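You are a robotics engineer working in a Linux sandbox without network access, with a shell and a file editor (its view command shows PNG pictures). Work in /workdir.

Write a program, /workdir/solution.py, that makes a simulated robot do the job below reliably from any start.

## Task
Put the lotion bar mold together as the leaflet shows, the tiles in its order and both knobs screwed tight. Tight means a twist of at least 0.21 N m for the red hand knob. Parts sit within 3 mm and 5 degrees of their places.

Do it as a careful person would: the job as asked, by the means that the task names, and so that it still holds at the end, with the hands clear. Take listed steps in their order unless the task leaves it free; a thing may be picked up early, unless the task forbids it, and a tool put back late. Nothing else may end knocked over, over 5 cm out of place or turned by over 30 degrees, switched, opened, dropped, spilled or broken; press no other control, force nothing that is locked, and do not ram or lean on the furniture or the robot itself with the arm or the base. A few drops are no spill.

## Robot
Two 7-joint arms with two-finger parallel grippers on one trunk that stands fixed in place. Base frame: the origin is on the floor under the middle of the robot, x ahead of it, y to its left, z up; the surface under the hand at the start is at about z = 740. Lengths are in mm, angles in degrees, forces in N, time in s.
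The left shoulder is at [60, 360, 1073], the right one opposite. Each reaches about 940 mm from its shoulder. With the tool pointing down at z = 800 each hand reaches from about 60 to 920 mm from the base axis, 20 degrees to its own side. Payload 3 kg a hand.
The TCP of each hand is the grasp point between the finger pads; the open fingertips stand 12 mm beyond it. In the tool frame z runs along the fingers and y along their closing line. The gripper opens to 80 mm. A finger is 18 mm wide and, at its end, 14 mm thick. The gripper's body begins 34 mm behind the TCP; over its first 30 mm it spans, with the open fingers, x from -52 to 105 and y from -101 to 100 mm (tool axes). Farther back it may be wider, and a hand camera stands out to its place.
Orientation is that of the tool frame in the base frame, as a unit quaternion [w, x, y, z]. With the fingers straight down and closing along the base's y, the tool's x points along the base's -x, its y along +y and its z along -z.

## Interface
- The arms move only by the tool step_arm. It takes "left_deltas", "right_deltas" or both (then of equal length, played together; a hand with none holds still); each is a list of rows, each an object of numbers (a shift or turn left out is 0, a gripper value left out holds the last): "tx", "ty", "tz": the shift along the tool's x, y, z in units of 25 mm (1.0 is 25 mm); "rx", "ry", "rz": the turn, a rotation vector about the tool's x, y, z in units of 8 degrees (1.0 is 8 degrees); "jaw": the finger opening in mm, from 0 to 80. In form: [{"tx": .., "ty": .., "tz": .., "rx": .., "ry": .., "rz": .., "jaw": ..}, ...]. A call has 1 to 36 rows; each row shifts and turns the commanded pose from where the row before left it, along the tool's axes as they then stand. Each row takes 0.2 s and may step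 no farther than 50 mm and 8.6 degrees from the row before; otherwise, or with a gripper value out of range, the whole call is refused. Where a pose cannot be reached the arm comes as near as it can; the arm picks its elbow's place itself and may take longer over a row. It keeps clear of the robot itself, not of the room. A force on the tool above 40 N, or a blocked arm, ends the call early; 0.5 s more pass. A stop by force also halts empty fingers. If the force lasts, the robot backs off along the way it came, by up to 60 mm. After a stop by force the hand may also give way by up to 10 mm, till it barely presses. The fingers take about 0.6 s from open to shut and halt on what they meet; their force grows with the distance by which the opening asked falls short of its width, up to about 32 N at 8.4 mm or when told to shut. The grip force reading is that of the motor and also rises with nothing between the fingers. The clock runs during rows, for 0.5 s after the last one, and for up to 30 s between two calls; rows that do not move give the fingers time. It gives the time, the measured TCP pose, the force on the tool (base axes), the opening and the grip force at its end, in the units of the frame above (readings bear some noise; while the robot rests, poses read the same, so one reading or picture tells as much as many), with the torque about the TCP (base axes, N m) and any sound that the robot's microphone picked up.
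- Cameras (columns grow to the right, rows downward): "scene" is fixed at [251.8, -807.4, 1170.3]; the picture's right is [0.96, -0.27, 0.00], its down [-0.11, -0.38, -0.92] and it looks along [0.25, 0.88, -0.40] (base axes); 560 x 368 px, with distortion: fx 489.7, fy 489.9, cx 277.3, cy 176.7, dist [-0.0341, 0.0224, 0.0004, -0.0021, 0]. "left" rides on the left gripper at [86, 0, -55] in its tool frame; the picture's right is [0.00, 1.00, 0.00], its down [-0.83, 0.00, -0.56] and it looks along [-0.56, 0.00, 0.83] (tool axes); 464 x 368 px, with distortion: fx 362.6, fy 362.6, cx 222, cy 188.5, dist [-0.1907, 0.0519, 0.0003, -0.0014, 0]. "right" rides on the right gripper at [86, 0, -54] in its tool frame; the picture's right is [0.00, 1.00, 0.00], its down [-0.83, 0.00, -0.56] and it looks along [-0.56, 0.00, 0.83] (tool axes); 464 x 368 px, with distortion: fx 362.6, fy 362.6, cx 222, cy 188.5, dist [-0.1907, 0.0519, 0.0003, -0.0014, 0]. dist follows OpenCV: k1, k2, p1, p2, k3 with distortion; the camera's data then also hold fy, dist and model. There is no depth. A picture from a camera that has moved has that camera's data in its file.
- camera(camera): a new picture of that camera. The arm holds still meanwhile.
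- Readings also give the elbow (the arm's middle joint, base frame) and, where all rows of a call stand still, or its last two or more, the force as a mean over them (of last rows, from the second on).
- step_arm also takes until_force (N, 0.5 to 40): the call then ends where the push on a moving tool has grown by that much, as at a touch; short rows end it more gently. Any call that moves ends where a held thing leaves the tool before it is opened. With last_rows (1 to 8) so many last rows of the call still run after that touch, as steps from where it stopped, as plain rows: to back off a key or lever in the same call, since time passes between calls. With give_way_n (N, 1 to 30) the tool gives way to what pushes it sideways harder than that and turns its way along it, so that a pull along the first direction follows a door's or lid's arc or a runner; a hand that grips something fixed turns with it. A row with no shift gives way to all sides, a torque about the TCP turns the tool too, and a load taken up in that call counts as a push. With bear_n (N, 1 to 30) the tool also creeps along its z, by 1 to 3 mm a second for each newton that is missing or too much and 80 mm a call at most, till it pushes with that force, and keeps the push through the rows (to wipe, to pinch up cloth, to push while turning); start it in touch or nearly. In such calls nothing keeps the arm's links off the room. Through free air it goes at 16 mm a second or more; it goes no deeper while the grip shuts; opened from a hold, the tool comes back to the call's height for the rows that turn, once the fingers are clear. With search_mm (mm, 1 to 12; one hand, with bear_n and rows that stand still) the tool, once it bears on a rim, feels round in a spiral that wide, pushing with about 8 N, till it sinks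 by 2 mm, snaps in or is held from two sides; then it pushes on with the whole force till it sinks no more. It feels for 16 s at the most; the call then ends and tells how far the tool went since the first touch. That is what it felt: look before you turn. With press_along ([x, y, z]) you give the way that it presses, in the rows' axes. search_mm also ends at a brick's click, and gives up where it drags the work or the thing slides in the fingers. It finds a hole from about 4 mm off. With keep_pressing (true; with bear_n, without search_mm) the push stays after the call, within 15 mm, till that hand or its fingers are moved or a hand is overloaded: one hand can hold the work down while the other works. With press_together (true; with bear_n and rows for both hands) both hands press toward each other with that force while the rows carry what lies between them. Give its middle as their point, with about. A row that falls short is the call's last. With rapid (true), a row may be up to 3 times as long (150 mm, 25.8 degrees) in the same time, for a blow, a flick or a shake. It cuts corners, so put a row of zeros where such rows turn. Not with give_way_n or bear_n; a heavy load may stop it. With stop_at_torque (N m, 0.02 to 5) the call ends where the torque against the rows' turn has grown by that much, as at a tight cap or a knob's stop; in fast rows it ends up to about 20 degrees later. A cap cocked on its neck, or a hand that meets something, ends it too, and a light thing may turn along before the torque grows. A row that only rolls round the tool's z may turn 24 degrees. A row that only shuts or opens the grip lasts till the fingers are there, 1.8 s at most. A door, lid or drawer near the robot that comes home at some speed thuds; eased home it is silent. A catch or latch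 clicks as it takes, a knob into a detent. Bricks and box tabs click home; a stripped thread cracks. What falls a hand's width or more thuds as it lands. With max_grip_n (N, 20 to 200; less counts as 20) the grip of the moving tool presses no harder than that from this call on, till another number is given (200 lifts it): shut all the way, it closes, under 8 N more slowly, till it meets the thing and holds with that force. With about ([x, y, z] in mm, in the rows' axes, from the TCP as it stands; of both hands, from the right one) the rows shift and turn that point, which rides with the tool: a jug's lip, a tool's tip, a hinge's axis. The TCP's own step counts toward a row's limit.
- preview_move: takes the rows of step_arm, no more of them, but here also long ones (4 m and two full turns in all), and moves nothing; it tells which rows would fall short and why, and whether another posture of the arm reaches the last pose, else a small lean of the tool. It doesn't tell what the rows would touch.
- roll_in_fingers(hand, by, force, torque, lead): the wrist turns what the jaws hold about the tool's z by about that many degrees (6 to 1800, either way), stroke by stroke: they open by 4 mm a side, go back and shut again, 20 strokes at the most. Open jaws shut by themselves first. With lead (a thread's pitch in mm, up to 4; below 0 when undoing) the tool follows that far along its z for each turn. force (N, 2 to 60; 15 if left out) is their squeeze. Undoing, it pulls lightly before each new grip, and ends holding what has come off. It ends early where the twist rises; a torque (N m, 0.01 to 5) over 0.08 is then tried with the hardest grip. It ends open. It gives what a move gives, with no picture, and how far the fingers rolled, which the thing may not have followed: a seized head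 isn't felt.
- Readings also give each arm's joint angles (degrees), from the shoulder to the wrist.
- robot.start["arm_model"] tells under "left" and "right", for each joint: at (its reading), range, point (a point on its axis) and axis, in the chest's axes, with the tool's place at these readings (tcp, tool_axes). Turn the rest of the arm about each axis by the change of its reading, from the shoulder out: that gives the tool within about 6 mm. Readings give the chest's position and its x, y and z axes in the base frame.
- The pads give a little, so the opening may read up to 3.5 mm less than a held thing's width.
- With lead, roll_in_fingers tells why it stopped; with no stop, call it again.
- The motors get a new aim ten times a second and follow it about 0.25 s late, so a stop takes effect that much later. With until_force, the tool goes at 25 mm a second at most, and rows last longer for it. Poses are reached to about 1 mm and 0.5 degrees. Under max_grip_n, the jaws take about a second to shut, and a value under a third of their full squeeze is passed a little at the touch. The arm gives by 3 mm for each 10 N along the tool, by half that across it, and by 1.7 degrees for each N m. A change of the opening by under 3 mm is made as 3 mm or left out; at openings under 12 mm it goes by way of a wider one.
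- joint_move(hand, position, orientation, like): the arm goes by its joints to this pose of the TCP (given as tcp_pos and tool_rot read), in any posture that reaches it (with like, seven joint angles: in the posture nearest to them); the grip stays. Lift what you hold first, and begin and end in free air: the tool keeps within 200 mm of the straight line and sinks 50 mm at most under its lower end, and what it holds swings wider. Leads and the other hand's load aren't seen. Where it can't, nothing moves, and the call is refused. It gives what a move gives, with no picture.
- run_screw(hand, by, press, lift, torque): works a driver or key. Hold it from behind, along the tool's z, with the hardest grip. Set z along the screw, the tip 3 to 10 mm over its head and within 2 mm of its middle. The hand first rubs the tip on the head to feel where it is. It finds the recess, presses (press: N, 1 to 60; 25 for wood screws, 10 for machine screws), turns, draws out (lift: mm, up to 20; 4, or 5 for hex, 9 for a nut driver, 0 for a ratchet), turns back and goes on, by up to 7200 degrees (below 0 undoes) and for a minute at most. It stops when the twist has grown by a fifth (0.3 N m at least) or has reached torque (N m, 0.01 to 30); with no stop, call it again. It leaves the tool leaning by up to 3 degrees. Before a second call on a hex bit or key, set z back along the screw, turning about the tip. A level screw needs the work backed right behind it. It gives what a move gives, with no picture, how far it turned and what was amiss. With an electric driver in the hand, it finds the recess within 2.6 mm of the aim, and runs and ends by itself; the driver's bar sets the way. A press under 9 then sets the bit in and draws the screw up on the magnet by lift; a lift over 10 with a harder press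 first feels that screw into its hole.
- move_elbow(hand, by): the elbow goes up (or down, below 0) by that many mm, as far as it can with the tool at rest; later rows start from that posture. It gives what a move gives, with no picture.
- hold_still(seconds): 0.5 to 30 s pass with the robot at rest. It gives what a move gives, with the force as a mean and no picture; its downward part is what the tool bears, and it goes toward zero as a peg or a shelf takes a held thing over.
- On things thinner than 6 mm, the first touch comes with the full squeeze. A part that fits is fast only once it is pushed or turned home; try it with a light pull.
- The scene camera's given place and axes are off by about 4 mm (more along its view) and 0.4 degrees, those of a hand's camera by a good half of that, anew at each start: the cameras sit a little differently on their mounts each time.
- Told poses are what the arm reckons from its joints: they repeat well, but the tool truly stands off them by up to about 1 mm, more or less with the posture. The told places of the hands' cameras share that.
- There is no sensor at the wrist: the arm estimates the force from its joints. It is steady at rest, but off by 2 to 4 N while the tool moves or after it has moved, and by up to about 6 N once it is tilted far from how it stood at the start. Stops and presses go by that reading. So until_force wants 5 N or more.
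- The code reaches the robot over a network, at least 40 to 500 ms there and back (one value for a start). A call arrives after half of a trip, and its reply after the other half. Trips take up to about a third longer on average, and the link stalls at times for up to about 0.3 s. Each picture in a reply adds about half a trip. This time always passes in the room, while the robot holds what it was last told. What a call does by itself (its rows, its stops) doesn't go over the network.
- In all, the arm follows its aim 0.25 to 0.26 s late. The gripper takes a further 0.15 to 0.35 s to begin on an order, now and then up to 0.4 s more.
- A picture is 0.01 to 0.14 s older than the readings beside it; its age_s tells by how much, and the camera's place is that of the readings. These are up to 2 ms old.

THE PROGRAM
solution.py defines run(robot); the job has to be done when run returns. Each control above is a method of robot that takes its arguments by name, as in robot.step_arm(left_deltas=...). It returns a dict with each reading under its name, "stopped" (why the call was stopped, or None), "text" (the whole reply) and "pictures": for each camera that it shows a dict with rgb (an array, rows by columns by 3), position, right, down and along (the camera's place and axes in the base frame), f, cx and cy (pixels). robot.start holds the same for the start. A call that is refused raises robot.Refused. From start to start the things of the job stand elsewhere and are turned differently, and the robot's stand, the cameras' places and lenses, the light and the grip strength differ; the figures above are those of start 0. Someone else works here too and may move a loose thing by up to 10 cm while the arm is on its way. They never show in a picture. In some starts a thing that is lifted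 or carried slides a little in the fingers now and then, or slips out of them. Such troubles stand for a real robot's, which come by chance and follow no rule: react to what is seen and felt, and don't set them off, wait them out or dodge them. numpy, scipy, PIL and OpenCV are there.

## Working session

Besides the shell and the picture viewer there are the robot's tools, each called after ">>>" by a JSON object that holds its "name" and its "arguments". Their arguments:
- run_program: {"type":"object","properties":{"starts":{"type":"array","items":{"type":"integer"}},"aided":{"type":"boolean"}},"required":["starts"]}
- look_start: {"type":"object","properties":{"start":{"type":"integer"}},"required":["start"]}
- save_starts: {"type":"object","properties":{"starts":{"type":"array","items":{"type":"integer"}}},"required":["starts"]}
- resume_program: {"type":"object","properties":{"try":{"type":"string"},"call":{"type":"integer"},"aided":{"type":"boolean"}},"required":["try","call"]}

Start 0 reads:
time_s: 0.0
left_tcp_pos: [576.7, 125.3, 1017.5]
left_tool_rot: [-0.001, -0.001, 1.0, 0.0]
left_ft_force: [0.0, 0.0, 0.0]
left_moment: [0.0, 0.0, 0.0]
left_width: 79.9
left_grip_force: 0.1
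left_joint angles: [19.9, 6.6, 4.6, 118.4, -0.6, 55.0, 25.0]
left_elbow: [169.1, 314.1, 1377.0]
right_tcp_pos: [459.3, -281.5, 1031.2]
right_tool_rot: [0.0, 0.0, 1.0, 0.0]
right_ft_force: [0.0, 0.0, 0.0]
right_moment: [0.0, 0.0, 0.0]
right_width: 79.9
right_grip_force: 0.1
right_joint angles: [6.0, -21.8, 5.0, 147.7, 2.3, 54.0, 9.3]
right_elbow: [17.9, -356.9, 1397.1]
chest position: [-0.0, 0.1, 1073.0]
chest axes: [[1.0, 0.0004, 0.0], [-0.0004, 1.0, 0.0], [0.0, 0.0, 1.0]]
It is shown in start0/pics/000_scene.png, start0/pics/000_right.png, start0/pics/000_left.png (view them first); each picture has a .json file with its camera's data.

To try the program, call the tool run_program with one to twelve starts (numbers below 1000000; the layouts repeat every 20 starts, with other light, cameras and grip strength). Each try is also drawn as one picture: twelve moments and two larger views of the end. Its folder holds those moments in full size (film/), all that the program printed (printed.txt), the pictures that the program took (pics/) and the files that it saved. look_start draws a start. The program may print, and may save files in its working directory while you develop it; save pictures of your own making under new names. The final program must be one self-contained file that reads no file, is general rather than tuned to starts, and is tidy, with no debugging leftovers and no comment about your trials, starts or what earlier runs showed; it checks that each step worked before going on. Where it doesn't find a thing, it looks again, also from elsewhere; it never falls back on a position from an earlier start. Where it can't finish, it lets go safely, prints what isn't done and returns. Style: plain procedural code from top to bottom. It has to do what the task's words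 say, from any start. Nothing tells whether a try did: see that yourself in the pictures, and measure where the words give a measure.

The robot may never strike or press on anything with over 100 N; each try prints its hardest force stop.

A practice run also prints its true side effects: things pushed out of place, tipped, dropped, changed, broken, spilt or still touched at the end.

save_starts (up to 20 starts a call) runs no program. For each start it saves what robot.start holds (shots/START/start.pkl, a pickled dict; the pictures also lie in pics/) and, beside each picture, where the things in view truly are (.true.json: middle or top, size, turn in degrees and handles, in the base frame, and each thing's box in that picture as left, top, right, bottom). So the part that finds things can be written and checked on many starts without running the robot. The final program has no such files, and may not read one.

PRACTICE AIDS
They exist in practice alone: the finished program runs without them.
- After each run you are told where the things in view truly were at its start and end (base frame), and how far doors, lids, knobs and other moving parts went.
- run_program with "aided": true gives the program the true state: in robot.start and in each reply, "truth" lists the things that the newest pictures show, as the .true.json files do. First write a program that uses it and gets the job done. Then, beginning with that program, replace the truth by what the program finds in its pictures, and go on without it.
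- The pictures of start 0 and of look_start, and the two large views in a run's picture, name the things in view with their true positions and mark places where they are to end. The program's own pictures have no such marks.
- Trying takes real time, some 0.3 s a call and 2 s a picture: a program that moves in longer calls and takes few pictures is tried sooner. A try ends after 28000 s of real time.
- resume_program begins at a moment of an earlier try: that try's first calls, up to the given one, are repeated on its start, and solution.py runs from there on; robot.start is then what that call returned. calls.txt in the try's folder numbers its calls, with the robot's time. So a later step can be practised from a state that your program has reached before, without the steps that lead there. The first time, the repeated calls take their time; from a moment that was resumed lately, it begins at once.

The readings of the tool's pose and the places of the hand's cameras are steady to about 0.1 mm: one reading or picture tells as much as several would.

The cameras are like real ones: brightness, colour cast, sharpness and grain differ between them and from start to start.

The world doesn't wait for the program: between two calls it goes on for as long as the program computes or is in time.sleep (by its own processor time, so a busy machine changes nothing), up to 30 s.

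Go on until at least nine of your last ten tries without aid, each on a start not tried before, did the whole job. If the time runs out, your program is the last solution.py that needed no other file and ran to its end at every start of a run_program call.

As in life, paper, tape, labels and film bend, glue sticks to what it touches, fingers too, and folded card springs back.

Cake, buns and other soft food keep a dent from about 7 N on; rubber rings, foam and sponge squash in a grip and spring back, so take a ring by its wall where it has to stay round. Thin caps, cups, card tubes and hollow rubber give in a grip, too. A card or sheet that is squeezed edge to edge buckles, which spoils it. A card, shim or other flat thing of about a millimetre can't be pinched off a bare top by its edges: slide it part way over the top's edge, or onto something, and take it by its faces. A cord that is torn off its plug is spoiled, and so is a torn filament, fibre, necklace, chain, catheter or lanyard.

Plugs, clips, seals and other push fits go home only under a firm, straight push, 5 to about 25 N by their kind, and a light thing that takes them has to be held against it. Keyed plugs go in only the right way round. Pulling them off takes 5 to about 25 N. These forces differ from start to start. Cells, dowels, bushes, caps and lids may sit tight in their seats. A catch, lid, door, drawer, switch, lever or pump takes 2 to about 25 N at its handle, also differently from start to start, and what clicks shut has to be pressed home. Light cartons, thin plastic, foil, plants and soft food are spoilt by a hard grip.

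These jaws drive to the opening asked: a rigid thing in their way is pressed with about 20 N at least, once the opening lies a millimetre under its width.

```bash
cd /workdir; ls -laR . | head -50; cat start0/pics/*.json; nproc; free -g; python3 -c "import cv2, scipy, numpy; print(cv2.__version__, scipy.__version__, numpy.__version__)"; pip list 2>/dev/null
```

```text
.:
total 16
drwxr-xr-x  4 agent agent 4096 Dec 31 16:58 .
drwxr-xr-x 22 root  root  4096 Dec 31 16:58 ..
drwxr-xr-x  2 agent agent 4096 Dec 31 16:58 pics
drwxr-xr-x  3 agent agent 4096 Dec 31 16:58 start0

./pics:
total 8
drwxr-xr-x 2 agent agent 4096 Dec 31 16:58 .
drwxr-xr-x 4 agent agent 4096 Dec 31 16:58 ..

./start0:
total 12
drwxr-xr-x 3 agent agent 4096 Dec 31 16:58 .
drwxr-xr-x 4 agent agent 4096 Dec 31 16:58 ..
drwxr-xr-x 2 agent agent 4096 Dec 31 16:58 pics

./start0/pics:
total 824
drwxr-xr-x 2 agent agent   4096 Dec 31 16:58 .
drwxr-xr-x 3 agent agent   4096 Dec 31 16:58 ..
-rw-r--r-- 1 agent agent    270 Jan  1  1970 000_left.json
-rw-r--r-- 1 agent agent 252701 Jan  1  1970 000_left.png
-rw-r--r-- 1 agent agent    274 Jan  1  1970 000_right.json
-rw-r--r-- 1 agent agent 228539 Jan  1  1970 000_right.png
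-rw-r--r-- 1 agent agent    273 Jan  1  1970 000_scene.json
-rw-r--r-- 1 agent agent 337239 Jan  1  1970 000_scene.png
{"position": [490.8, 124.8, 1071.7], "right": [-0.001, 1.0, 0.001], "down": [0.8269, 0.0002, 0.5624], "along": [0.5624, 0.0014, -0.8269], "f": 362.6, "cx": 222.0, "cy": 188.5, "fy": 362.6, "dist": [-0.1907, 0.0519, 0.0003, -0.0014, 0], "model": "radial", "age_s": 0.136}{"position": [373.9, -282.6, 1086.4], "right": [-0.0002, 1.0, 0.0005], "down": [0.8258, -0.0001, 0.5639], "along": [0.5639, 0.0005, -0.8258], "f": 362.6, "cx": 222.0, "cy": 188.5, "fy": 362.6, "dist": [-0.1907, 0.0519, 0.0003, -0.0014, 0], "model": "radial", "age_s": 0.125}{"position": [251.8, -807.4, 1170.3], "right": [0.9629, -0.27, 0.0], "down": [-0.1074, -0.3832, -0.9174], "along": [0.2477, 0.8833, -0.398], "f": 489.7, "cx": 277.3, "cy": 176.7, "fy": 489.9, "dist": [-0.0341, 0.0224, 0.0004, -0.0021, 0], "model": "radial", "age_s": 0.137}2
               total        used        free      shared  buff/cache   available
Mem:               3           0           3           0           0           3
Swap:              0           0           0
4.12.0 1.16.1 2.3.5
```

View /workdir/start0/pics/000_scene.png

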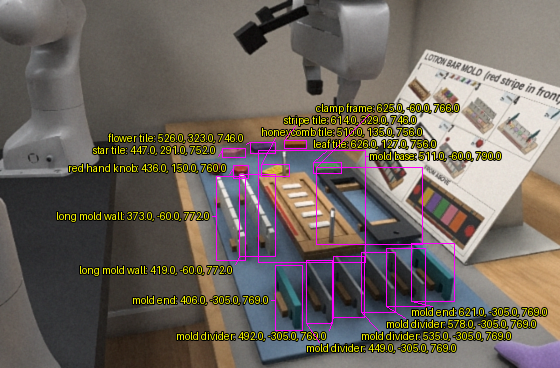

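View /workdir/start0/pics/000_right.png

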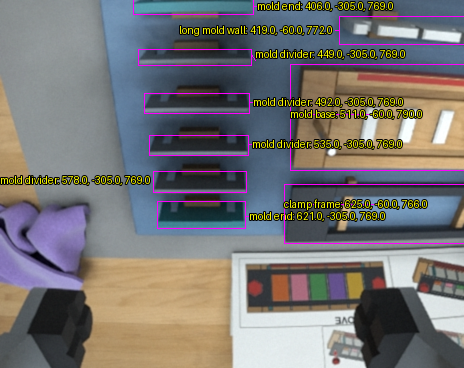

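View /workdir/start0/pics/000_left.png

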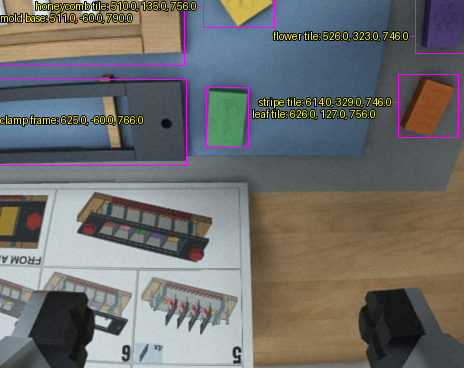

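>>> {"name": "save_starts", "arguments": {"starts": [0,1,2,3,4,5,6,7,8,9,10,11,12,13,14,15,16,17,18,19]}}

```text
shots/0: start.pkl, pics/000_scene.true.json, pics/000_right.true.json, pics/000_left.true.json
shots/1: start.pkl, pics/000_scene.true.json, pics/000_right.true.json, pics/000_left.true.json
shots/2: start.pkl, pics/000_scene.true.json, pics/000_right.true.json, pics/000_left.true.json
shots/3: start.pkl, pics/000_scene.true.json, pics/000_right.true.json, pics/000_left.true.json
shots/4: start.pkl, pics/000_scene.true.json, pics/000_right.true.json, pics/000_left.true.json
shots/5: start.pkl, pics/000_scene.true.json, pics/000_right.true.json, pics/000_left.true.json
shots/6: start.pkl, pics/000_scene.true.json, pics/000_right.true.json, pics/000_left.true.json
shots/7: start.pkl, pics/000_scene.true.json, pics/000_right.true.json, pics/000_left.true.json
shots/8: start.pkl, pics/000_scene.true.json, pics/000_right.true.json, pics/000_left.true.json
shots/9: start.pkl, pics/000_scene.true.json, pics/000_right.true.json, pics/000_left.true.json
shots/10: start.pkl, pics/000_scene.true.json, pics/000_right.true.json, pics/000_left.true.json
shots/11: start.pkl, pics/000_scene.true.json, pics/000_right.true.json, pics/000_left.true.json
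shots/12: start.pkl, pics/000_scene.true.json, pics/000_right.true.json, pics/000_left.true.json
shots/13: start.pkl, pics/000_scene.true.json, pics/000_right.true.json, pics/000_left.true.json
shots/14: start.pkl, pics/000_scene.true.json, pics/000_right.true.json, pics/000_left.true.json
shots/15: start.pkl, pics/000_scene.true.json, pics/000_right.true.json, pics/000_left.true.json
shots/16: start.pkl, pics/000_scene.true.json, pics/000_right.true.json, pics/000_left.true.json
shots/17: start.pkl, pics/000_scene.true.json, pics/000_right.true.json, pics/000_left.true.json
shots/18: start.pkl, pics/000_scene.true.json, pics/000_right.true.json, pics/000_left.true.json
shots/19: start.pkl, pics/000_scene.true.json, pics/000_right.true.json, pics/000_left.true.json
```

>>> {"name": "look_start", "arguments": {"start": 1}}

```text
time_s: 0.0
left_tcp_pos: [499.0, 407.0, 1039.5]
left_tool_rot: [0.0, 0.0, 1.0, 0.0]
left_ft_force: [0.0, 0.0, 0.0]
left_moment: [0.0, 0.0, 0.0]
left_width: 80.0
left_grip_force: 0.0
left_joint angles: [-4.4, -16.0, -1.6, 141.1, -0.6, 55.0, -5.7]
left_elbow: [51.8, 362.2, 1398.9]
right_tcp_pos: [530.0, -124.1, 1078.6]
right_tool_rot: [0.0, 0.0, 1.0, 0.001]
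right_ft_force: [0.0, 0.0, 0.0]
right_moment: [0.0, 0.0, 0.0]
right_width: 80.0
right_grip_force: 0.1
right_joint angles: [21.8, -4.0, 4.7, 122.2, 0.5, 61.8, 26.4]
right_elbow: [112.9, -331.1, 1394.0]
chest position: [-0.0, 0.1, 1073.1]
chest axes: [[1.0, 0.0004, 0.0], [-0.0004, 1.0, 0.0], [0.0, 0.0, 1.0]]
pictures: runs/002_start1/pics/000_scene.png, runs/002_start1/pics/000_right.png, runs/002_start1/pics/000_left.png
```

```bash
cd /workdir; ls -R shots/0 runs; cat shots/0/pics/000_scene.true.json; echo; python3 -c "
import pickle
d=pickle.load(open('shots/0/start.pkl','rb'))
for k,v in d.items():
    if k=='pictures':
        for c,p in v.items(): print(c,{kk:(vv if kk!='rgb' else vv.shape) for kk,vv in p.items()})
    else: print(k,repr(v))
"
```

```text
runs:
002_start1

runs/002_start1:
pics

runs/002_start1/pics:
000_left.json
000_left.png
000_right.json
000_right.png
000_scene.json
000_scene.png

shots/0:
pics
start.pkl

shots/0/pics:
000_left.json
000_left.png
000_left.true.json
000_right.json
000_right.png
000_right.true.json
000_scene.json
000_scene.png
000_scene.true.json
{"time_s": 0.0, "things": [{"name": "mold base", "centre": [511.0, -60.0, 790.0], "size": [300.0, 100.0, 79.0], "yaw": -90.0, "tilt": 0, "foot_top_z": [750.0, 829.0], "box": [258, 150, 365, 262]}, {"name": "honeycomb tile", "centre": [510.0, 135.0, 756.0], "size": [34.0, 54.0, 12.0], "yaw": -55.0, "tilt": 0, "foot_top_z": [750.0, 762.0], "box": [261, 164, 289, 176]}, {"name": "flower tile", "centre": [526.0, 323.0, 746.0], "size": [34.0, 54.0, 12.0], "yaw": 97.0, "tilt": 0, "foot_top_z": [740.0, 752.0], "box": [250, 142, 275, 153]}, {"name": "leaf tile", "centre": [626.0, 127.0, 756.0], "size": [34.0, 54.0, 12.0], "yaw": -95.0, "tilt": 0, "foot_top_z": [750.0, 762.0], "box": [313, 162, 341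, 173]}, {"name": "star tile", "centre": [447.0, 291.0, 752.0], "size": [34.0, 54.0, 12.0], "yaw": 144.0, "tilt": 11, "foot_top_z": [740.0, 764.0], "box": [222, 148, 245, 157]}, {"name": "stripe tile", "centre": [614.0, 329.0, 746.0], "size": [34.0, 54.0, 12.0], "yaw": -102.0, "tilt": 0, "foot_top_z": [740.0, 752.0], "box": [284, 140, 306, 148]}, {"name": "long mold wall", "centre": [373.0, -60.0, 772.0], "size": [236.0, 8.0, 44.0], "yaw": -90.0, "tilt": 0, "foot_top_z": [750.0, 794.0], "box": [216, 176, 245, 260]}, {"name": "long mold wall", "centre": [419.0, -60.0, 772.0], "size": [236.0, 8.0, 44.0], "yaw": -90.0, "tilt": 0, "foot_top_z": [750.0, 794.0], "box": [239, 174, 275, 256]}, {"name": "mold end", "centre": [621.0, -305.0, 769.0], "size": [8.0, 92.0, 38.0], "yaw": 0.0, "tilt": 0, "foot_top_z": [750.0, 788.0], "box": [411, 243, 454, 301]}, {"name": "mold divider", "centre": [578.0, -305.0, 769.0], "size": [4.0, 92.0, 38.0], "yaw": 0.0, "tilt": 0, "foot_top_z": [750.0, 788.0], "box": [386, 248, 425, 306]}, {"name": "mold divider", "centre": [535.0, -305.0, 769.0], "size": [4.0, 92.0, 38.0], "yaw": 0.0, "tilt": 0, "foot_top_z": [750.0, 788.0], "box": [361, 252, 395, 312]}, {"name": "mold divider", "centre": [492.0, -305.0, 769.0], "size": [4.0, 92.0, 38.0], "yaw": 0.0, "tilt": 0, "foot_top_z": [750.0, 788.0], "box": [333, 256, 364, 317]}, {"name": "mold divider", "centre": [449.0, -305.0, 769.0], "size": [4.0, 92.0, 38.0], "yaw": 0.0, "tilt": 0, "foot_top_z": [750.0, 788.0], "box": [306, 260, 332, 323]}, {"name": "mold end", "centre": [406.0, -305.0, 769.0], "size": [8.0, 92.0, 38.0], "yaw": 0.0, "tilt": 0, "foot_top_z": [750.0, 788.0], "box": [275, 265, 302, 330]}, {"name": "clamp frame", "centre": [625.0, -60.0, 766.0], "size": [296.0, 78.0, 8.0], "yaw": -90.0, "tilt":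 0, "foot_top_z": [762.0, 770.0], "box": [316, 167, 422, 244]}, {"name": "red hand knob", "centre": [436.0, 150.0, 760.0], "size": [32.0, 32.0, 19.0], "yaw": -90.0, "tilt": 0, "foot_top_z": [750.0, 769.0], "box": [233, 165, 248, 178]}]}
stopped None
text 'time_s: 0.0\nleft_tcp_pos: [576.7, 125.3, 1017.5]\nleft_tool_rot: [-0.001, -0.001, 1.0, 0.0]\nleft_ft_force: [0.0, 0.0, 0.0]\nleft_moment: [0.0, 0.0, 0.0]\nleft_width: 79.9\nleft_grip_force: 0.1\nleft_joint angles: [19.9, 6.6, 4.6, 118.4, -0.6, 55.0, 25.0]\nleft_elbow: [169.1, 314.1, 1377.0]\nright_tcp_pos: [459.3, -281.5, 1031.2]\nright_tool_rot: [0.0, 0.0, 1.0, 0.0]\nright_ft_force: [0.0, 0.0, 0.0]\nright_moment: [0.0, 0.0, 0.0]\nright_width: 79.9\nright_grip_force: 0.1\nright_joint angles: [6.0, -21.8, 5.0, 147.7, 2.3, 54.0, 9.3]\nright_elbow: [17.9, -356.9, 1397.1]\nchest position: [-0.0, 0.1, 1073.0]\nchest axes: [[1.0, 0.0004, 0.0], [-0.0004, 1.0, 0.0], [0.0, 0.0, 1.0]]'
time_s 0.0
left_tcp_pos [576.7, 125.3, 1017.5]
left_tool_rot [-0.001, -0.001, 1.0, 0.0]
left_ft_force [0.0, 0.0, 0.0]
left_moment [0.0, 0.0, 0.0]
left_width 79.9
left_grip_force 0.1
left_joint angles [19.9, 6.6, 4.6, 118.4, -0.6, 55.0, 25.0]
left_elbow [169.1, 314.1, 1377.0]
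right_tcp_pos [459.3, -281.5, 1031.2]
right_tool_rot [0.0, 0.0, 1.0, 0.0]
right_ft_force [0.0, 0.0, 0.0]
right_moment [0.0, 0.0, 0.0]
right_width 79.9
right_grip_force 0.1
right_joint angles [6.0, -21.8, 5.0, 147.7, 2.3, 54.0, 9.3]
right_elbow [17.9, -356.9, 1397.1]
chest position [-0.0, 0.1, 1073.0]
chest axes [[1.0, 0.0004, 0.0], [-0.0004, 1.0, 0.0], [0.0, 0.0, 1.0]]
scene {'position': array([ 251.8, -807.4, 1170.3]), 'right': array([ 0.9629, -0.27  ,  0.    ]), 'down': array([-0.1074, -0.3832, -0.9174]), 'along': array([ 0.2477,  0.8833, -0.398 ]), 'f': 489.7, 'cx': 277.3, 'cy': 176.7, 'fy': 489.9, 'dist': array([-0.0341,  0.0224,  0.0004, -0.0021,  0.    ]), 'model': 'radial', 'age_s': 0.137, 'rgb': (368, 560, 3)}
right {'position': array([ 373.9, -282.6, 1086.4]), 'right': array([-2.e-04,  1.e+00,  5.e-04]), 'down': array([ 8.258e-01, -1.000e-04,  5.639e-01]), 'along': array([ 5.639e-01,  5.000e-04, -8.258e-01]), 'f': 362.6, 'cx': 222.0, 'cy': 188.5, 'fy': 362.6, 'dist': array([-0.1907,  0.0519,  0.0003, -0.0014,  0.    ]), 'model': 'radial', 'age_s': 0.125, 'rgb': (368, 464, 3)}
left {'position': array([ 490.8,  124.8, 1071.7]), 'right': array([-0.001,  1.   ,  0.001]), 'down': array([8.269e-01, 2.000e-04, 5.624e-01]), 'along': array([ 0.5624,  0.0014, -0.8269]), 'f': 362.6, 'cx': 222.0, 'cy': 188.5, 'fy': 362.6, 'dist': array([-0.1907,  0.0519,  0.0003, -0.0014,  0.    ]), 'model': 'radial', 'age_s': 0.136, 'rgb': (368, 464, 3)}
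arm_model {'left': {'at': [19.92, 6.63, 4.63, 118.43, -0.64, 55.04, 24.95], 'range': [[-164.0, 164.0], [-99.0, 99.0], [-164.0, 164.0], [6.0, 174.0], [-164.0, 164.0], [-33.0, 179.0], [-209.0, 119.0]], 'point': [[60.0, 360.0, 0.0], [60.0, 360.0, 0.0], [94.3, 347.6, 313.9], [168.8, 313.5, 304.4], [497.4, 162.1, 151.5], [497.4, 162.1, 151.5], [577.1, 125.1, 44.3]], 'axis': [[0.0, 0.0, -1.0], [0.3407, 0.9402, 0.0], [-0.1086, 0.0394, -0.9933], [0.4149, 0.9098, -0.0093], [-0.7427, 0.3446, 0.5742], [0.4208, 0.9072, -0.0002], [0.0013, -0.0004, 1.0]], 'slides': [False, False, False, False, False, False, False], 'tcp': [577.0, 125.1, -55.7], 'tool_axes': [[-1.0, -0.0012, 0.0013], [-0.0012, 1.0, 0.0004], [-0.0013, 0.0004, -1.0]]}, 'right': {'at': [6.02, -21.82, 4.97, 147.72, 2.27, 54.03, 9.29], 'range': [[-164.0, 164.0], [-99.0, 99.0], [-164.0, 164.0], [6.0, 174.0], [-164.0, 164.0], [-33.0, 179.0], [-209.0, 119.0]], 'point': [[60.0, -360.0, 0.0], [60.0, -360.0, 0.0], [-56.8, -372.3, 293.4], [18.3, -357.2, 323.9], [372.3, -295.9, 165.2], [372.3, -295.9, 165.2], [459.2, -281.7, 58.3]], 'axis': [[0.0, 0.0, 1.0], [-0.105, 0.9945, 0.0], [-0.3697, -0.039, 0.9283], [-0.1845, 0.9823, -0.0322], [0.7989, 0.1308, -0.587], [-0.1617, 0.9868, -0.0002], [0.0004, -0.0001, -1.0]], 'slides': [False, False, False, False, False, False, False], 'tcp': [459.2, -281.7, -41.7], 'tool_axes': [[-1.0, -0.0003, -0.0004], [-0.0003, 1.0, -0.0001], [0.0004, -0.0001, -1.0]]}}
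```

View /workdir/runs/002_start1/pics/000_scene.png

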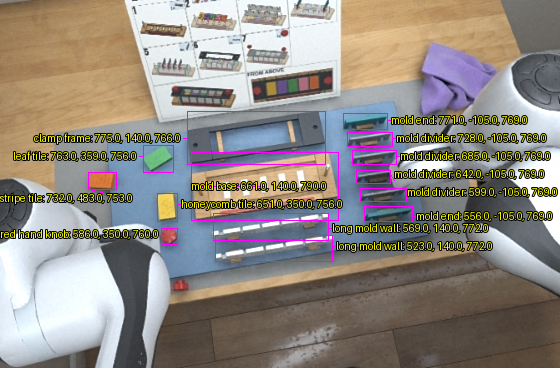

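```bash
cd /workdir; mkdir -p tmp; cat > sheet.py <<'E'
import pickle, numpy as np, cv2, json
for g in range(5):
    rows=[]
    for s in range(g*4,g*4+4):
        d=pickle.load(open(f'shots/{s}/start.pkl','rb'))
        ims=[d['pictures'][c]['rgb'] for c in ('scene','right','left')]
        im=np.hstack([cv2.resize(i,(int(i.shape[1]*368/i.shape[0]),368)) for i in ims]).copy()
        cv2.putText(im,str(s),(5,25),0,0.8,(255,255,0),2)
        rows.append(im)
    w=max(r.shape[1] for r in rows)
    rows=[np.pad(r,((0,0),(0,w-r.shape[1]),(0,0))) for r in rows]
    cv2.imwrite(f'tmp/sheet{g}.png',np.vstack(rows)[:,:,::-1])
for s in range(20):
    d=pickle.load(open(f'shots/{s}/start.pkl','rb'))
    p=d['pictures']['scene']
    print(s,'scene',p['position'],p['along'],p['f'],p['rgb'].shape,'L',d['left_tcp_pos'],'R',d['right_tcp_pos'],d['pictures']['left']['f'],d['pictures']['right']['f'], d['chest position'])
    T={}
    for c in ('scene','right','left'):
        for t in json.load(open(f'shots/{s}/pics/000_{c}.true.json'))['things']:
            T[(t['name'],tuple(t['centre']))]=t
    for k in sorted(T):
        t=T[k]
        print('    ',t['name'],t['centre'],t['yaw'],t['tilt'], t['size'] if s==0 else '', t.get('handles',''))
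E
python3 sheet.py
```

```text
0 scene [ 251.8 -807.4 1170.3] [ 0.2477  0.8833 -0.398 ] 489.7 (368, 560, 3) L [576.7, 125.3, 1017.5] R [459.3, -281.5, 1031.2] 362.6 362.6 [-0.0, 0.1, 1073.0]
     clamp frame [625.0, -60.0, 766.0] -90.0 0 [296.0, 78.0, 8.0] 
     flower tile [526.0, 323.0, 746.0] 97.0 0 [34.0, 54.0, 12.0] 
     honeycomb tile [510.0, 135.0, 756.0] -55.0 0 [34.0, 54.0, 12.0] 
     leaf tile [626.0, 127.0, 756.0] -95.0 0 [34.0, 54.0, 12.0] 
     long mold wall [373.0, -60.0, 772.0] -90.0 0 [236.0, 8.0, 44.0] 
     long mold wall [419.0, -60.0, 772.0] -90.0 0 [236.0, 8.0, 44.0] 
     mold base [511.0, -60.0, 790.0] -90.0 0 [300.0, 100.0, 79.0] 
     mold divider [449.0, -305.0, 769.0] 0.0 0 [4.0, 92.0, 38.0] 
     mold divider [492.0, -305.0, 769.0] 0.0 0 [4.0, 92.0, 38.0] 
     mold divider [535.0, -305.0, 769.0] 0.0 0 [4.0, 92.0, 38.0] 
     mold divider [578.0, -305.0, 769.0] 0.0 0 [4.0, 92.0, 38.0] 
     mold end [406.0, -305.0, 769.0] 0.0 0 [8.0, 92.0, 38.0] 
     mold end [621.0, -305.0, 769.0] 0.0 0 [8.0, 92.0, 38.0] 
     red hand knob [436.0, 150.0, 760.0] -90.0 0 [32.0, 32.0, 19.0] 
     star tile [447.0, 291.0, 752.0] 144.0 11 [34.0, 54.0, 12.0] 
     stripe tile [614.0, 329.0, 746.0] -102.0 0 [34.0, 54.0, 12.0] 
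1 scene [ 343.2  178.1 1758.4] [ 0.3168 -0.0522 -0.947 ] 489.7 (368, 560, 3) L [499.0, 407.0, 1039.5] R [530.0, -124.1, 1078.6] 362.6 362.6 [-0.0, 0.1, 1073.1]
     clamp frame [775.0, 140.0, 766.0] -90.0 0  
     flower tile [531.0, 527.0, 746.0] 64.0 0  
     honeycomb tile [651.0, 350.0, 756.0] -90.0 0  
     leaf tile [763.0, 359.0, 756.0] -155.0 0  
     long mold wall [523.0, 140.0, 772.0] -90.0 0  
     long mold wall [569.0, 140.0, 772.0] -90.0 0  
     mold base [661.0, 140.0, 790.0] -90.0 0  
     mold divider [599.0, -105.0, 769.0] 0.0 0  
     mold divider [642.0, -105.0, 769.0] 0.0 0  
     mold divider [685.0, -105.0, 769.0] 0.0 0  
     mold divider [728.0, -105.0, 769.0] 0.0 0  
     mold end [556.0, -105.0, 769.0] 0.0 0  
     mold end [771.0, -105.0, 769.0] 0.0 0  
     red hand knob [586.0, 350.0, 760.0] -90.0 0  
     star tile [640.0, 535.0, 746.0] 103.0 0  
     stripe tile [732.0, 483.0, 753.0] -15.0 14  
2 scene [ 317.4  -17.5 1758.1] [ 0.1902  0.0894 -0.9777] 370.1 (368, 560, 3) L [461.5, 334.2, 1017.0] R [629.7, -177.9, 1081.7] 362.6 362.6 [-0.0, 0.1, 1073.1]
     clamp frame [675.0, 90.0, 766.0] -90.0 0  
     flower tile [594.0, 366.0, 756.0] 137.0 0  
     honeycomb tile [568.0, 282.0, 756.0] 6.0 0  
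     leaf tile [695.0, 293.0, 756.0] 93.0 0  
     long mold wall [423.0, 90.0, 772.0] -90.0 0  
     long mold wall [469.0, 90.0, 772.0] -90.0 0  
     mold base [561.0, 90.0, 790.0] -90.0 0  
     mold divider [499.0, -155.0, 769.0] 0.0 0  
     mold divider [542.0, -155.0, 769.0] 0.0 0  
     mold divider [585.0, -155.0, 769.0] 0.0 0  
     mold divider [628.0, -155.0, 769.0] 0.0 0  
     mold end [456.0, -155.0, 769.0] 0.0 0  
     mold end [671.0, -155.0, 769.0] 0.0 0  
     red hand knob [504.0, 275.0, 760.0] -54.0 0  
     star tile [618.0, 471.0, 746.0] 120.0 0  
     stripe tile [501.0, 365.0, 756.0] -18.0 0  
3 scene [ 377.5   13.5 1782.6] [ 0.1669  0.0194 -0.9858] 426.9 (368, 560, 3) L [503.8, 256.0, 1016.7] R [542.4, -237.7, 1045.8] 362.6 362.6 [-0.1, 0.2, 1073.0]
     clamp frame [725.0, 40.0, 766.0] -90.0 0  
     flower tile [766.0, 426.0, 746.0] 156.0 0  
     honeycomb tile [601.0, 250.0, 756.0] -90.0 0  
     leaf tile [748.0, 244.0, 756.0] 83.0 0  
     long mold wall [473.0, 40.0, 772.0] -90.0 0  
     long mold wall [519.0, 40.0, 772.0] -90.0 0  
     mold base [611.0, 40.0, 790.0] -90.0 0  
     mold divider [549.0, -205.0, 769.0] 0.0 0  
     mold divider [592.0, -205.0, 769.0] 0.0 0  
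     mold divider [635.0, -205.0, 769.0] 0.0 0  
     mold divider [678.0, -205.0, 769.0] 0.0 0  
     mold end [506.0, -205.0, 769.0] 0.0 0  
     mold end [721.0, -205.0, 769.0] 0.0 0  
     red hand knob [527.0, 193.0, 760.0] 102.0 0  
     star tile [519.0, 346.0, 756.0] -169.0 0  
     stripe tile [694.0, 314.0, 756.0] -32.0 0  
4 scene [ 153.1  -60.8 1718.1] [ 0.3243  0.0888 -0.9418] 427.7 (368, 560, 3) L [500.7, 196.2, 1069.4] R [545.4, -261.5, 1005.7] 362.6 362.6 [-0.0, -0.1, 1073.1]
     clamp frame [629.0, 38.0, 766.0] -88.0 0  
     flower tile [616.0, 358.0, 756.0] -78.0 0  
     honeycomb tile [513.0, 247.0, 756.0] 40.0 0  
     leaf tile [621.0, 259.0, 756.0] 59.0 0  
     long mold wall [377.0, 31.0, 772.0] -88.0 0  
     long mold wall [423.0, 32.0, 772.0] -88.0 0  
     mold base [515.0, 35.0, 790.0] -88.0 0  
     mold divider [460.0, -212.0, 769.0] 2.0 0  
     mold divider [503.0, -211.0, 769.0] 2.0 0  
     mold divider [546.0, -210.0, 769.0] 2.0 0  
     mold divider [589.0, -208.0, 769.0] 2.0 0  
     mold end [417.0, -213.0, 769.0] 2.0 0  
     mold end [632.0, -207.0, 769.0] 2.0 0  
     red hand knob [434.0, 242.0, 760.0] -88.0 0  
     star tile [533.0, 387.0, 752.0] -10.0 11  
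     stripe tile [430.0, 312.0, 756.0] 167.0 0  
5 scene [ 137.    -3.1 1731.4] [ 0.3169  0.1095 -0.9421] 411.6 (368, 560, 3) L [483.6, 293.3, 1097.7] R [500.7, -183.1, 1018.0] 362.6 362.6 [0.1, 0.2, 1072.7]
     clamp frame [624.0, 65.0, 766.0] -88.0 0  
     flower tile [615.0, 468.0, 746.0] 99.0 0  
     honeycomb tile [480.0, 282.0, 756.0] -11.0 0  
     leaf tile [635.0, 262.0, 756.0] 180.0 0  
     long mold wall [372.0, 58.0, 772.0] -88.0 0  
     long mold wall [418.0, 59.0, 772.0] -88.0 0  
     mold base [510.0, 61.0, 790.0] -88.0 0  
     mold divider [455.0, -185.0, 769.0] 2.0 0  
     mold divider [498.0, -184.0, 769.0] 2.0 0  
     mold divider [541.0, -183.0, 769.0] 2.0 0  
     mold divider [584.0, -182.0, 769.0] 2.0 0  
     mold end [412.0, -186.0, 769.0] 2.0 0  
     mold end [627.0, -180.0, 769.0] 2.0 0  
     red hand knob [414.0, 210.0, 760.0] -88.0 0  
     star tile [483.0, 452.0, 746.0] -139.0 0  
     stripe tile [380.0, 346.0, 756.0] 70.0 0  
6 scene [ 357.3 -158.3 1733.2] [ 0.2876  0.1712 -0.9423] 489.7 (368, 560, 3) L [493.1, 206.7, 1046.3] R [459.7, -270.4, 1063.0] 362.6 362.6 [0.1, -0.0, 1073.1]
     clamp frame [728.0, -10.0, 766.0] -90.0 0  
     flower tile [667.0, 310.0, 756.0] -179.0 0  
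     honeycomb tile [629.0, 183.0, 756.0] -114.0 0  
     leaf tile [705.0, 200.0, 756.0] -90.0 0  
     long mold wall [476.0, -9.0, 772.0] -90.0 0  
     long mold wall [522.0, -9.0, 772.0] -90.0 0  
     mold base [602.0, -41.0, 790.0] 88.0 0  
     mold divider [552.0, -254.0, 769.0] 0.0 0  
     mold divider [595.0, -254.0, 769.0] 0.0 0  
     mold divider [638.0, -255.0, 769.0] 0.0 0  
     mold divider [681.0, -255.0, 769.0] 0.0 0  
     mold end [509.0, -254.0, 769.0] 0.0 0  
     mold end [724.0, -255.0, 769.0] 0.0 0  
     red hand knob [529.0, 155.0, 760.0] 92.0 0  
     star tile [522.0, 313.0, 756.0] -73.0 0  
     stripe tile [611.0, 303.0, 756.0] -166.0 0  
7 scene [ 451.1  191.5 1779.2] [ 0.2165 -0.0714 -0.9737] 489.7 (368, 560, 3) L [432.9, 315.7, 1070.6] R [572.4, -125.1, 1053.6] 362.6 362.6 [-0.2, 0.0, 1073.1]
     clamp frame [775.0, 140.0, 766.0] -90.0 0  
     flower tile [704.0, 513.0, 746.0] 40.0 0  
     honeycomb tile [651.0, 350.0, 756.0] -90.0 0  
     leaf tile [779.0, 359.0, 756.0] -117.0 0  
     long mold wall [523.0, 140.0, 772.0] -90.0 0  
     long mold wall [569.0, 140.0, 772.0] -90.0 0  
     mold base [661.0, 140.0, 790.0] -90.0 0  
     mold divider [599.0, -105.0, 769.0] 0.0 0  
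     mold divider [642.0, -105.0, 769.0] 0.0 0  
     mold divider [685.0, -105.0, 769.0] 0.0 0  
     mold divider [728.0, -105.0, 769.0] 0.0 0  
     mold end [556.0, -105.0, 769.0] 0.0 0  
     mold end [771.0, -105.0, 769.0] 0.0 0  
     red hand knob [586.0, 350.0, 760.0] -90.0 0  
     star tile [555.0, 501.0, 752.0] 27.0 20  
     stripe tile [540.0, 415.0, 756.0] -104.0 0  
8 scene [ 108.4 -621.1 1124.6] [ 0.4837  0.8248 -0.2928] 489.7 (368, 560, 3) L [473.1, 240.0, 1060.5] R [672.4, -113.6, 1039.6] 362.6 362.6 [-0.1, -0.1, 1072.8]
     clamp frame [625.0, 90.0, 766.0] -90.0 0  
     flower tile [641.0, 431.0, 753.0] 111.0 16  
     honeycomb tile [487.0, 309.0, 756.0] -70.0 0  
     leaf tile [570.0, 315.0, 756.0] -13.0 0  
     long mold wall [373.0, 90.0, 772.0] -90.0 0  
     long mold wall [419.0, 90.0, 772.0] -90.0 0  
     mold base [511.0, 90.0, 790.0] -90.0 0  
     mold divider [449.0, -155.0, 769.0] 0.0 0  
     mold divider [492.0, -155.0, 769.0] 0.0 0  
     mold divider [535.0, -155.0, 769.0] 0.0 0  
     mold divider [578.0, -155.0, 769.0] 0.0 0  
     mold end [406.0, -155.0, 769.0] 0.0 0  
     mold end [621.0, -155.0, 769.0] 0.0 0  
     red hand knob [405.0, 265.0, 760.0] 162.0 0  
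     star tile [402.0, 414.0, 756.0] 40.0 0  
     stripe tile [522.0, 478.0, 746.0] -68.0 0  
9 scene [ -598.2 -2075.4  2213.2] [ 0.4075  0.7599 -0.5065] 489.7 (368, 560, 3) L [519.2, 251.8, 997.1] R [479.8, -183.9, 1019.3] 362.6 362.6 [0.1, -0.1, 1073.2]
     clamp frame [627.0, 18.0, 766.0] -88.0 0  
     flower tile [452.0, 284.0, 756.0] -99.0 0  
     honeycomb tile [517.0, 205.0, 756.0] -170.0 0  
     leaf tile [639.0, 211.0, 756.0] 107.0 0  
     long mold wall [376.0, 9.0, 772.0] -88.0 0  
     long mold wall [422.0, 11.0, 772.0] -88.0 0  
     mold base [513.0, 14.0, 790.0] -88.0 0  
     mold divider [461.0, -233.0, 769.0] 2.0 0  
     mold divider [504.0, -232.0, 769.0] 2.0 0  
     mold divider [547.0, -230.0, 769.0] 2.0 0  
     mold divider [590.0, -228.0, 769.0] 2.0 0  
     mold end [418.0, -235.0, 769.0] 2.0 0  
     mold end [633.0, -227.0, 769.0] 2.0 0  
     red hand knob [431.0, 221.0, 760.0] -88.0 0  
     star tile [447.0, 422.0, 746.0] 176.0 0  
     stripe tile [547.0, 437.0, 746.0] -34.0 0  
10 scene [ 169.2  -56.9 1722.6] [ 0.3631  0.0542 -0.9302] 465.7 (368, 560, 3) L [584.8, 181.3, 1036.9] R [466.6, -252.9, 1096.7] 362.6 362.6 [-0.0, -0.0, 1073.0]
     clamp frame [678.0, -12.0, 766.0] -88.0 0  
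     flower tile [560.0, 283.0, 756.0] 27.0 0  
     honeycomb tile [569.0, 197.0, 756.0] 136.0 0  
     leaf tile [646.0, 197.0, 756.0] -88.0 0  
     long mold wall [426.0, -22.0, 772.0] -88.0 0  
     long mold wall [472.0, -20.0, 772.0] -88.0 0  
     mold base [564.0, -16.0, 790.0] -88.0 0  
     mold divider [512.0, -264.0, 769.0] 2.0 0  
     mold divider [555.0, -262.0, 769.0] 2.0 0  
     mold divider [598.0, -260.0, 769.0] 2.0 0  
     mold divider [641.0, -258.0, 769.0] 2.0 0  
     mold end [469.0, -265.0, 769.0] 2.0 0  
     mold end [684.0, -257.0, 769.0] 2.0 0  
     red hand knob [481.0, 191.0, 760.0] -88.0 0  
     star tile [630.0, 382.0, 746.0] 105.0 0  
     stripe tile [488.0, 313.0, 756.0] -169.0 20  
11 scene [ 204.6   62.4 1761.1] [ 0.311  -0.1471 -0.939 ] 489.7 (368, 560, 3) L [637.1, 231.2, 1032.5] R [560.5, -263.3, 1072.7] 362.6 362.6 [0.0, 0.1, 1073.0]
     clamp frame [630.0, -47.0, 766.0] -89.0 0  
     flower tile [559.0, 274.0, 756.0] 177.0 0  
     honeycomb tile [504.0, 161.0, 756.0] -89.0 0  
     leaf tile [636.0, 177.0, 756.0] 99.0 0  
     long mold wall [378.0, -50.0, 772.0] -89.0 0  
     long mold wall [424.0, -49.0, 772.0] -89.0 0  
     mold base [516.0, -48.0, 790.0] -89.0 0  
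     mold divider [457.0, -294.0, 769.0] 1.0 0  
     mold divider [500.0, -294.0, 769.0] 1.0 0  
     mold divider [543.0, -293.0, 769.0] 1.0 0  
     mold divider [586.0, -293.0, 769.0] 1.0 0  
     mold end [414.0, -295.0, 769.0] 1.0 0  
     mold end [629.0, -292.0, 769.0] 1.0 0  
     red hand knob [439.0, 161.0, 760.0] -89.0 0  
     star tile [549.0, 354.0, 746.0] 90.0 0  
     stripe tile [456.0, 263.0, 756.0] 48.0 0  
12 scene [ 177.6 -709.3 1132.1] [ 0.3736  0.8745 -0.3093] 478.9 (368, 560, 3) L [564.5, 256.3, 1010.8] R [588.5, -274.4, 1010.1] 362.6 362.6 [0.0, -0.0, 1072.9]
     clamp frame [620.0, 28.0, 766.0] -89.0 0  
     flower tile [544.0, 415.0, 746.0] -94.0 0  
     honeycomb tile [567.0, 236.0, 756.0] -172.0 0  
     leaf tile [635.0, 231.0, 756.0] -26.0 0  
     long mold wall [368.0, 24.0, 772.0] -89.0 0  
     long mold wall [414.0, 24.0, 772.0] -89.0 0  
     mold base [506.0, 26.0, 790.0] -89.0 0  
     mold divider [449.0, -220.0, 769.0] 1.0 0  
     mold divider [492.0, -219.0, 769.0] 1.0 0  
     mold divider [535.0, -218.0, 769.0] 1.0 0  
     mold divider [578.0, -218.0, 769.0] 1.0 0  
     mold end [406.0, -221.0, 769.0] 1.0 0  
     mold end [621.0, -217.0, 769.0] 1.0 0  
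     red hand knob [427.0, 235.0, 760.0] -89.0 0  
     star tile [391.0, 309.0, 756.0] -89.0 0  
     stripe tile [583.0, 313.0, 756.0] 146.0 0  
13 scene [ 119.3  118.7 1735.5] [ 0.3393 -0.1672 -0.9257] 439.7 (368, 560, 3) L [571.7, 250.2, 1056.8] R [528.0, -276.1, 1052.3] 362.6 362.6 [0.0, -0.1, 1072.9]
     clamp frame [617.0, -13.0, 766.0] -90.0 0  
     flower tile [401.0, 274.0, 756.0] 68.0 0  
     honeycomb tile [528.0, 193.0, 756.0] -4.0 0  
     leaf tile [619.0, 197.0, 756.0] 176.0 0  
     long mold wall [365.0, -12.0, 772.0] -90.0 0  
     long mold wall [411.0, -12.0, 772.0] -90.0 0  
     mold base [503.0, -13.0, 790.0] -90.0 0  
     mold divider [440.0, -257.0, 769.0] 0.0 0  
     mold divider [483.0, -257.0, 769.0] 0.0 0  
     mold divider [526.0, -258.0, 769.0] 0.0 0  
     mold divider [569.0, -258.0, 769.0] 0.0 0  
     mold end [397.0, -257.0, 769.0] 0.0 0  
     mold end [612.0, -258.0, 769.0] 0.0 0  
     red hand knob [429.0, 198.0, 760.0] -90.0 0  
     star tile [376.0, 389.0, 746.0] 64.0 0  
     stripe tile [507.0, 308.0, 756.0] 26.0 0  
14 scene [ 220.9  -31.8 1721.5] [ 0.3119  0.1179 -0.9428] 410.3 (368, 560, 3) L [462.9, 321.2, 1042.9] R [630.1, -182.1, 1042.7] 362.6 362.6 [0.0, 0.1, 1073.1]
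     clamp frame [689.0, 114.0, 766.0] -90.0 0  
     flower tile [687.0, 406.0, 756.0] 30.0 0  
     honeycomb tile [596.0, 314.0, 756.0] -46.0 0  
     leaf tile [676.0, 301.0, 756.0] 74.0 0  
     long mold wall [437.0, 116.0, 772.0] -90.0 0  
     long mold wall [483.0, 116.0, 772.0] -90.0 0  
     mold base [575.0, 115.0, 790.0] -90.0 0  
     mold divider [511.0, -130.0, 769.0] 0.0 0  
     mold divider [554.0, -130.0, 769.0] 0.0 0  
     mold divider [597.0, -130.0, 769.0] 0.0 0  
     mold divider [640.0, -131.0, 769.0] 0.0 0  
     mold end [468.0, -129.0, 769.0] 0.0 0  
     mold end [683.0, -131.0, 769.0] 0.0 0  
     red hand knob [481.0, 270.0, 760.0] 102.0 0  
     star tile [591.0, 391.0, 756.0] 51.0 0  
     stripe tile [608.0, 495.0, 746.0] -169.0 0  
15 scene [ 224.6  -84.7 1740.8] [ 0.2729  0.0918 -0.9577] 405.4 (368, 560, 3) L [546.4, 232.0, 1026.9] R [641.3, -277.2, 1069.8] 362.6 362.6 [0.0, -0.2, 1073.1]
     clamp frame [675.0, -10.0, 766.0] -90.0 0  
     flower tile [625.0, 330.0, 754.0] 15.0 15  
     honeycomb tile [551.0, 200.0, 756.0] -90.0 0  
     leaf tile [627.0, 223.0, 756.0] -172.0 0  
     long mold wall [423.0, -10.0, 772.0] -90.0 0  
     long mold wall [469.0, -10.0, 772.0] -90.0 0  
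     mold base [561.0, -10.0, 790.0] -90.0 0  
     mold divider [499.0, -255.0, 769.0] 0.0 0  
     mold divider [542.0, -255.0, 769.0] 0.0 0  
     mold divider [585.0, -255.0, 769.0] 0.0 0  
     mold divider [628.0, -255.0, 769.0] 0.0 0  
     mold end [456.0, -255.0, 769.0] 0.0 0  
     mold end [671.0, -255.0, 769.0] 0.0 0  
     red hand knob [473.0, 182.0, 760.0] 87.0 0  
     star tile [541.0, 380.0, 746.0] -66.0 0  
     stripe tile [697.0, 268.0, 756.0] 159.0 0  
16 scene [ -210.  -1524.1  2083.1] [ 0.3545  0.7224 -0.5937] 489.7 (368, 560, 3) L [508.0, 259.8, 1101.0] R [549.9, -167.4, 1069.2] 362.6 362.6 [-0.1, 0.1, 1072.9]
     clamp frame [675.0, 40.0, 766.0] -90.0 0  
     flower tile [628.0, 328.0, 756.0] -171.0 0  
     honeycomb tile [564.0, 250.0, 756.0] -126.0 0  
     leaf tile [651.0, 250.0, 756.0] -90.0 0  
     long mold wall [423.0, 40.0, 772.0] -90.0 0  
     long mold wall [469.0, 40.0, 772.0] -90.0 0  
     mold base [561.0, 40.0, 790.0] -90.0 0  
     mold divider [499.0, -205.0, 769.0] 0.0 0  
     mold divider [542.0, -205.0, 769.0] 0.0 0  
     mold divider [585.0, -205.0, 769.0] 0.0 0  
     mold divider [628.0, -205.0, 769.0] 0.0 0  
     mold end [456.0, -205.0, 769.0] 0.0 0  
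     mold end [671.0, -205.0, 769.0] 0.0 0  
     red hand knob [498.0, 240.0, 760.0] 86.0 0  
     star tile [501.0, 389.0, 752.0] -9.0 12  
     stripe tile [619.0, 412.0, 746.0] -89.0 0  
17 scene [ 231.2  -15.3 1731.9] [ 0.3331  0.0574 -0.9411] 451.4 (368, 560, 3) L [629.3, 220.6, 1084.3] R [635.4, -240.4, 1030.4] 362.6 362.6 [0.0, -0.1, 1072.9]
     clamp frame [725.0, -10.0, 766.0] -90.0 0  
     flower tile [492.0, 377.0, 746.0] 71.0 0  
     honeycomb tile [611.0, 195.0, 756.0] -49.0 0  
     leaf tile [748.0, 182.0, 756.0] 157.0 0  
     long mold wall [473.0, -10.0, 772.0] -90.0 0  
     long mold wall [519.0, -10.0, 772.0] -90.0 0  
     mold base [611.0, -10.0, 790.0] -90.0 0  
     mold divider [549.0, -255.0, 769.0] 0.0 0  
     mold divider [592.0, -255.0, 769.0] 0.0 0  
     mold divider [635.0, -255.0, 769.0] 0.0 0  
     mold divider [678.0, -255.0, 769.0] 0.0 0  
     mold end [506.0, -255.0, 769.0] 0.0 0  
     mold end [721.0, -255.0, 769.0] 0.0 0  
     red hand knob [527.0, 184.0, 760.0] -80.0 0  
     star tile [686.0, 342.0, 752.0] 180.0 12  
     stripe tile [588.0, 358.0, 746.0] 80.0 0  
18 scene [ 141.9   45.3 1743.1] [ 0.3475 -0.0043 -0.9377] 489.7 (368, 560, 3) L [595.0, 194.7, 1080.9] R [491.0, -234.2, 1032.5] 362.6 362.6 [0.1, 0.1, 1073.1]
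     clamp frame [635.0, 12.0, 766.0] -91.0 0  
     flower tile [470.0, 415.0, 746.0] -93.0 0  
     honeycomb tile [541.0, 233.0, 756.0] 175.0 0  
     leaf tile [629.0, 228.0, 756.0] 154.0 0  
     long mold wall [383.0, 17.0, 772.0] -91.0 0  
     long mold wall [429.0, 16.0, 772.0] -91.0 0  
     mold base [521.0, 14.0, 790.0] -91.0 0  
     mold divider [454.0, -229.0, 769.0] -1.0 0  
     mold divider [497.0, -230.0, 769.0] -1.0 0  
     mold divider [540.0, -231.0, 769.0] -1.0 0  
     mold divider [583.0, -232.0, 769.0] -1.0 0  
     mold end [411.0, -228.0, 769.0] -1.0 0  
     mold end [626.0, -233.0, 769.0] -1.0 0  
     red hand knob [451.0, 226.0, 760.0] -91.0 0  
     star tile [444.0, 288.0, 756.0] -158.0 0  
     stripe tile [525.0, 337.0, 756.0] 81.0 0  
19 scene [ 185.4  -44.5 1747.8] [ 0.3359  0.0419 -0.941 ] 468.6 (368, 560, 3) L [550.3, 140.4, 1090.2] R [586.4, -301.9, 1066.9] 362.6 362.6 [-0.1, 0.0, 1073.0]
     clamp frame [683.0, -43.0, 766.0] -91.0 0  
     flower tile [679.0, 360.0, 746.0] 1.0 0  
     honeycomb tile [565.0, 198.0, 756.0] 138.0 0  
     leaf tile [652.0, 145.0, 756.0] 179.0 0  
     long mold wall [431.0, -40.0, 772.0] -91.0 0  
     long mold wall [477.0, -40.0, 772.0] -91.0 0  
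     mold base [569.0, -41.0, 790.0] -91.0 0  
     mold divider [504.0, -286.0, 769.0] -1.0 0  
     mold divider [547.0, -286.0, 769.0] -1.0 0  
     mold divider [590.0, -287.0, 769.0] -1.0 0  
     mold divider [633.0, -287.0, 769.0] -1.0 0  
     mold end [461.0, -285.0, 769.0] -1.0 0  
     mold end [676.0, -288.0, 769.0] -1.0 0  
     red hand knob [496.0, 170.0, 760.0] -91.0 0  
     star tile [560.0, 273.0, 756.0] -11.0 0  
     stripe tile [503.0, 365.0, 746.0] 86.0 0  
```

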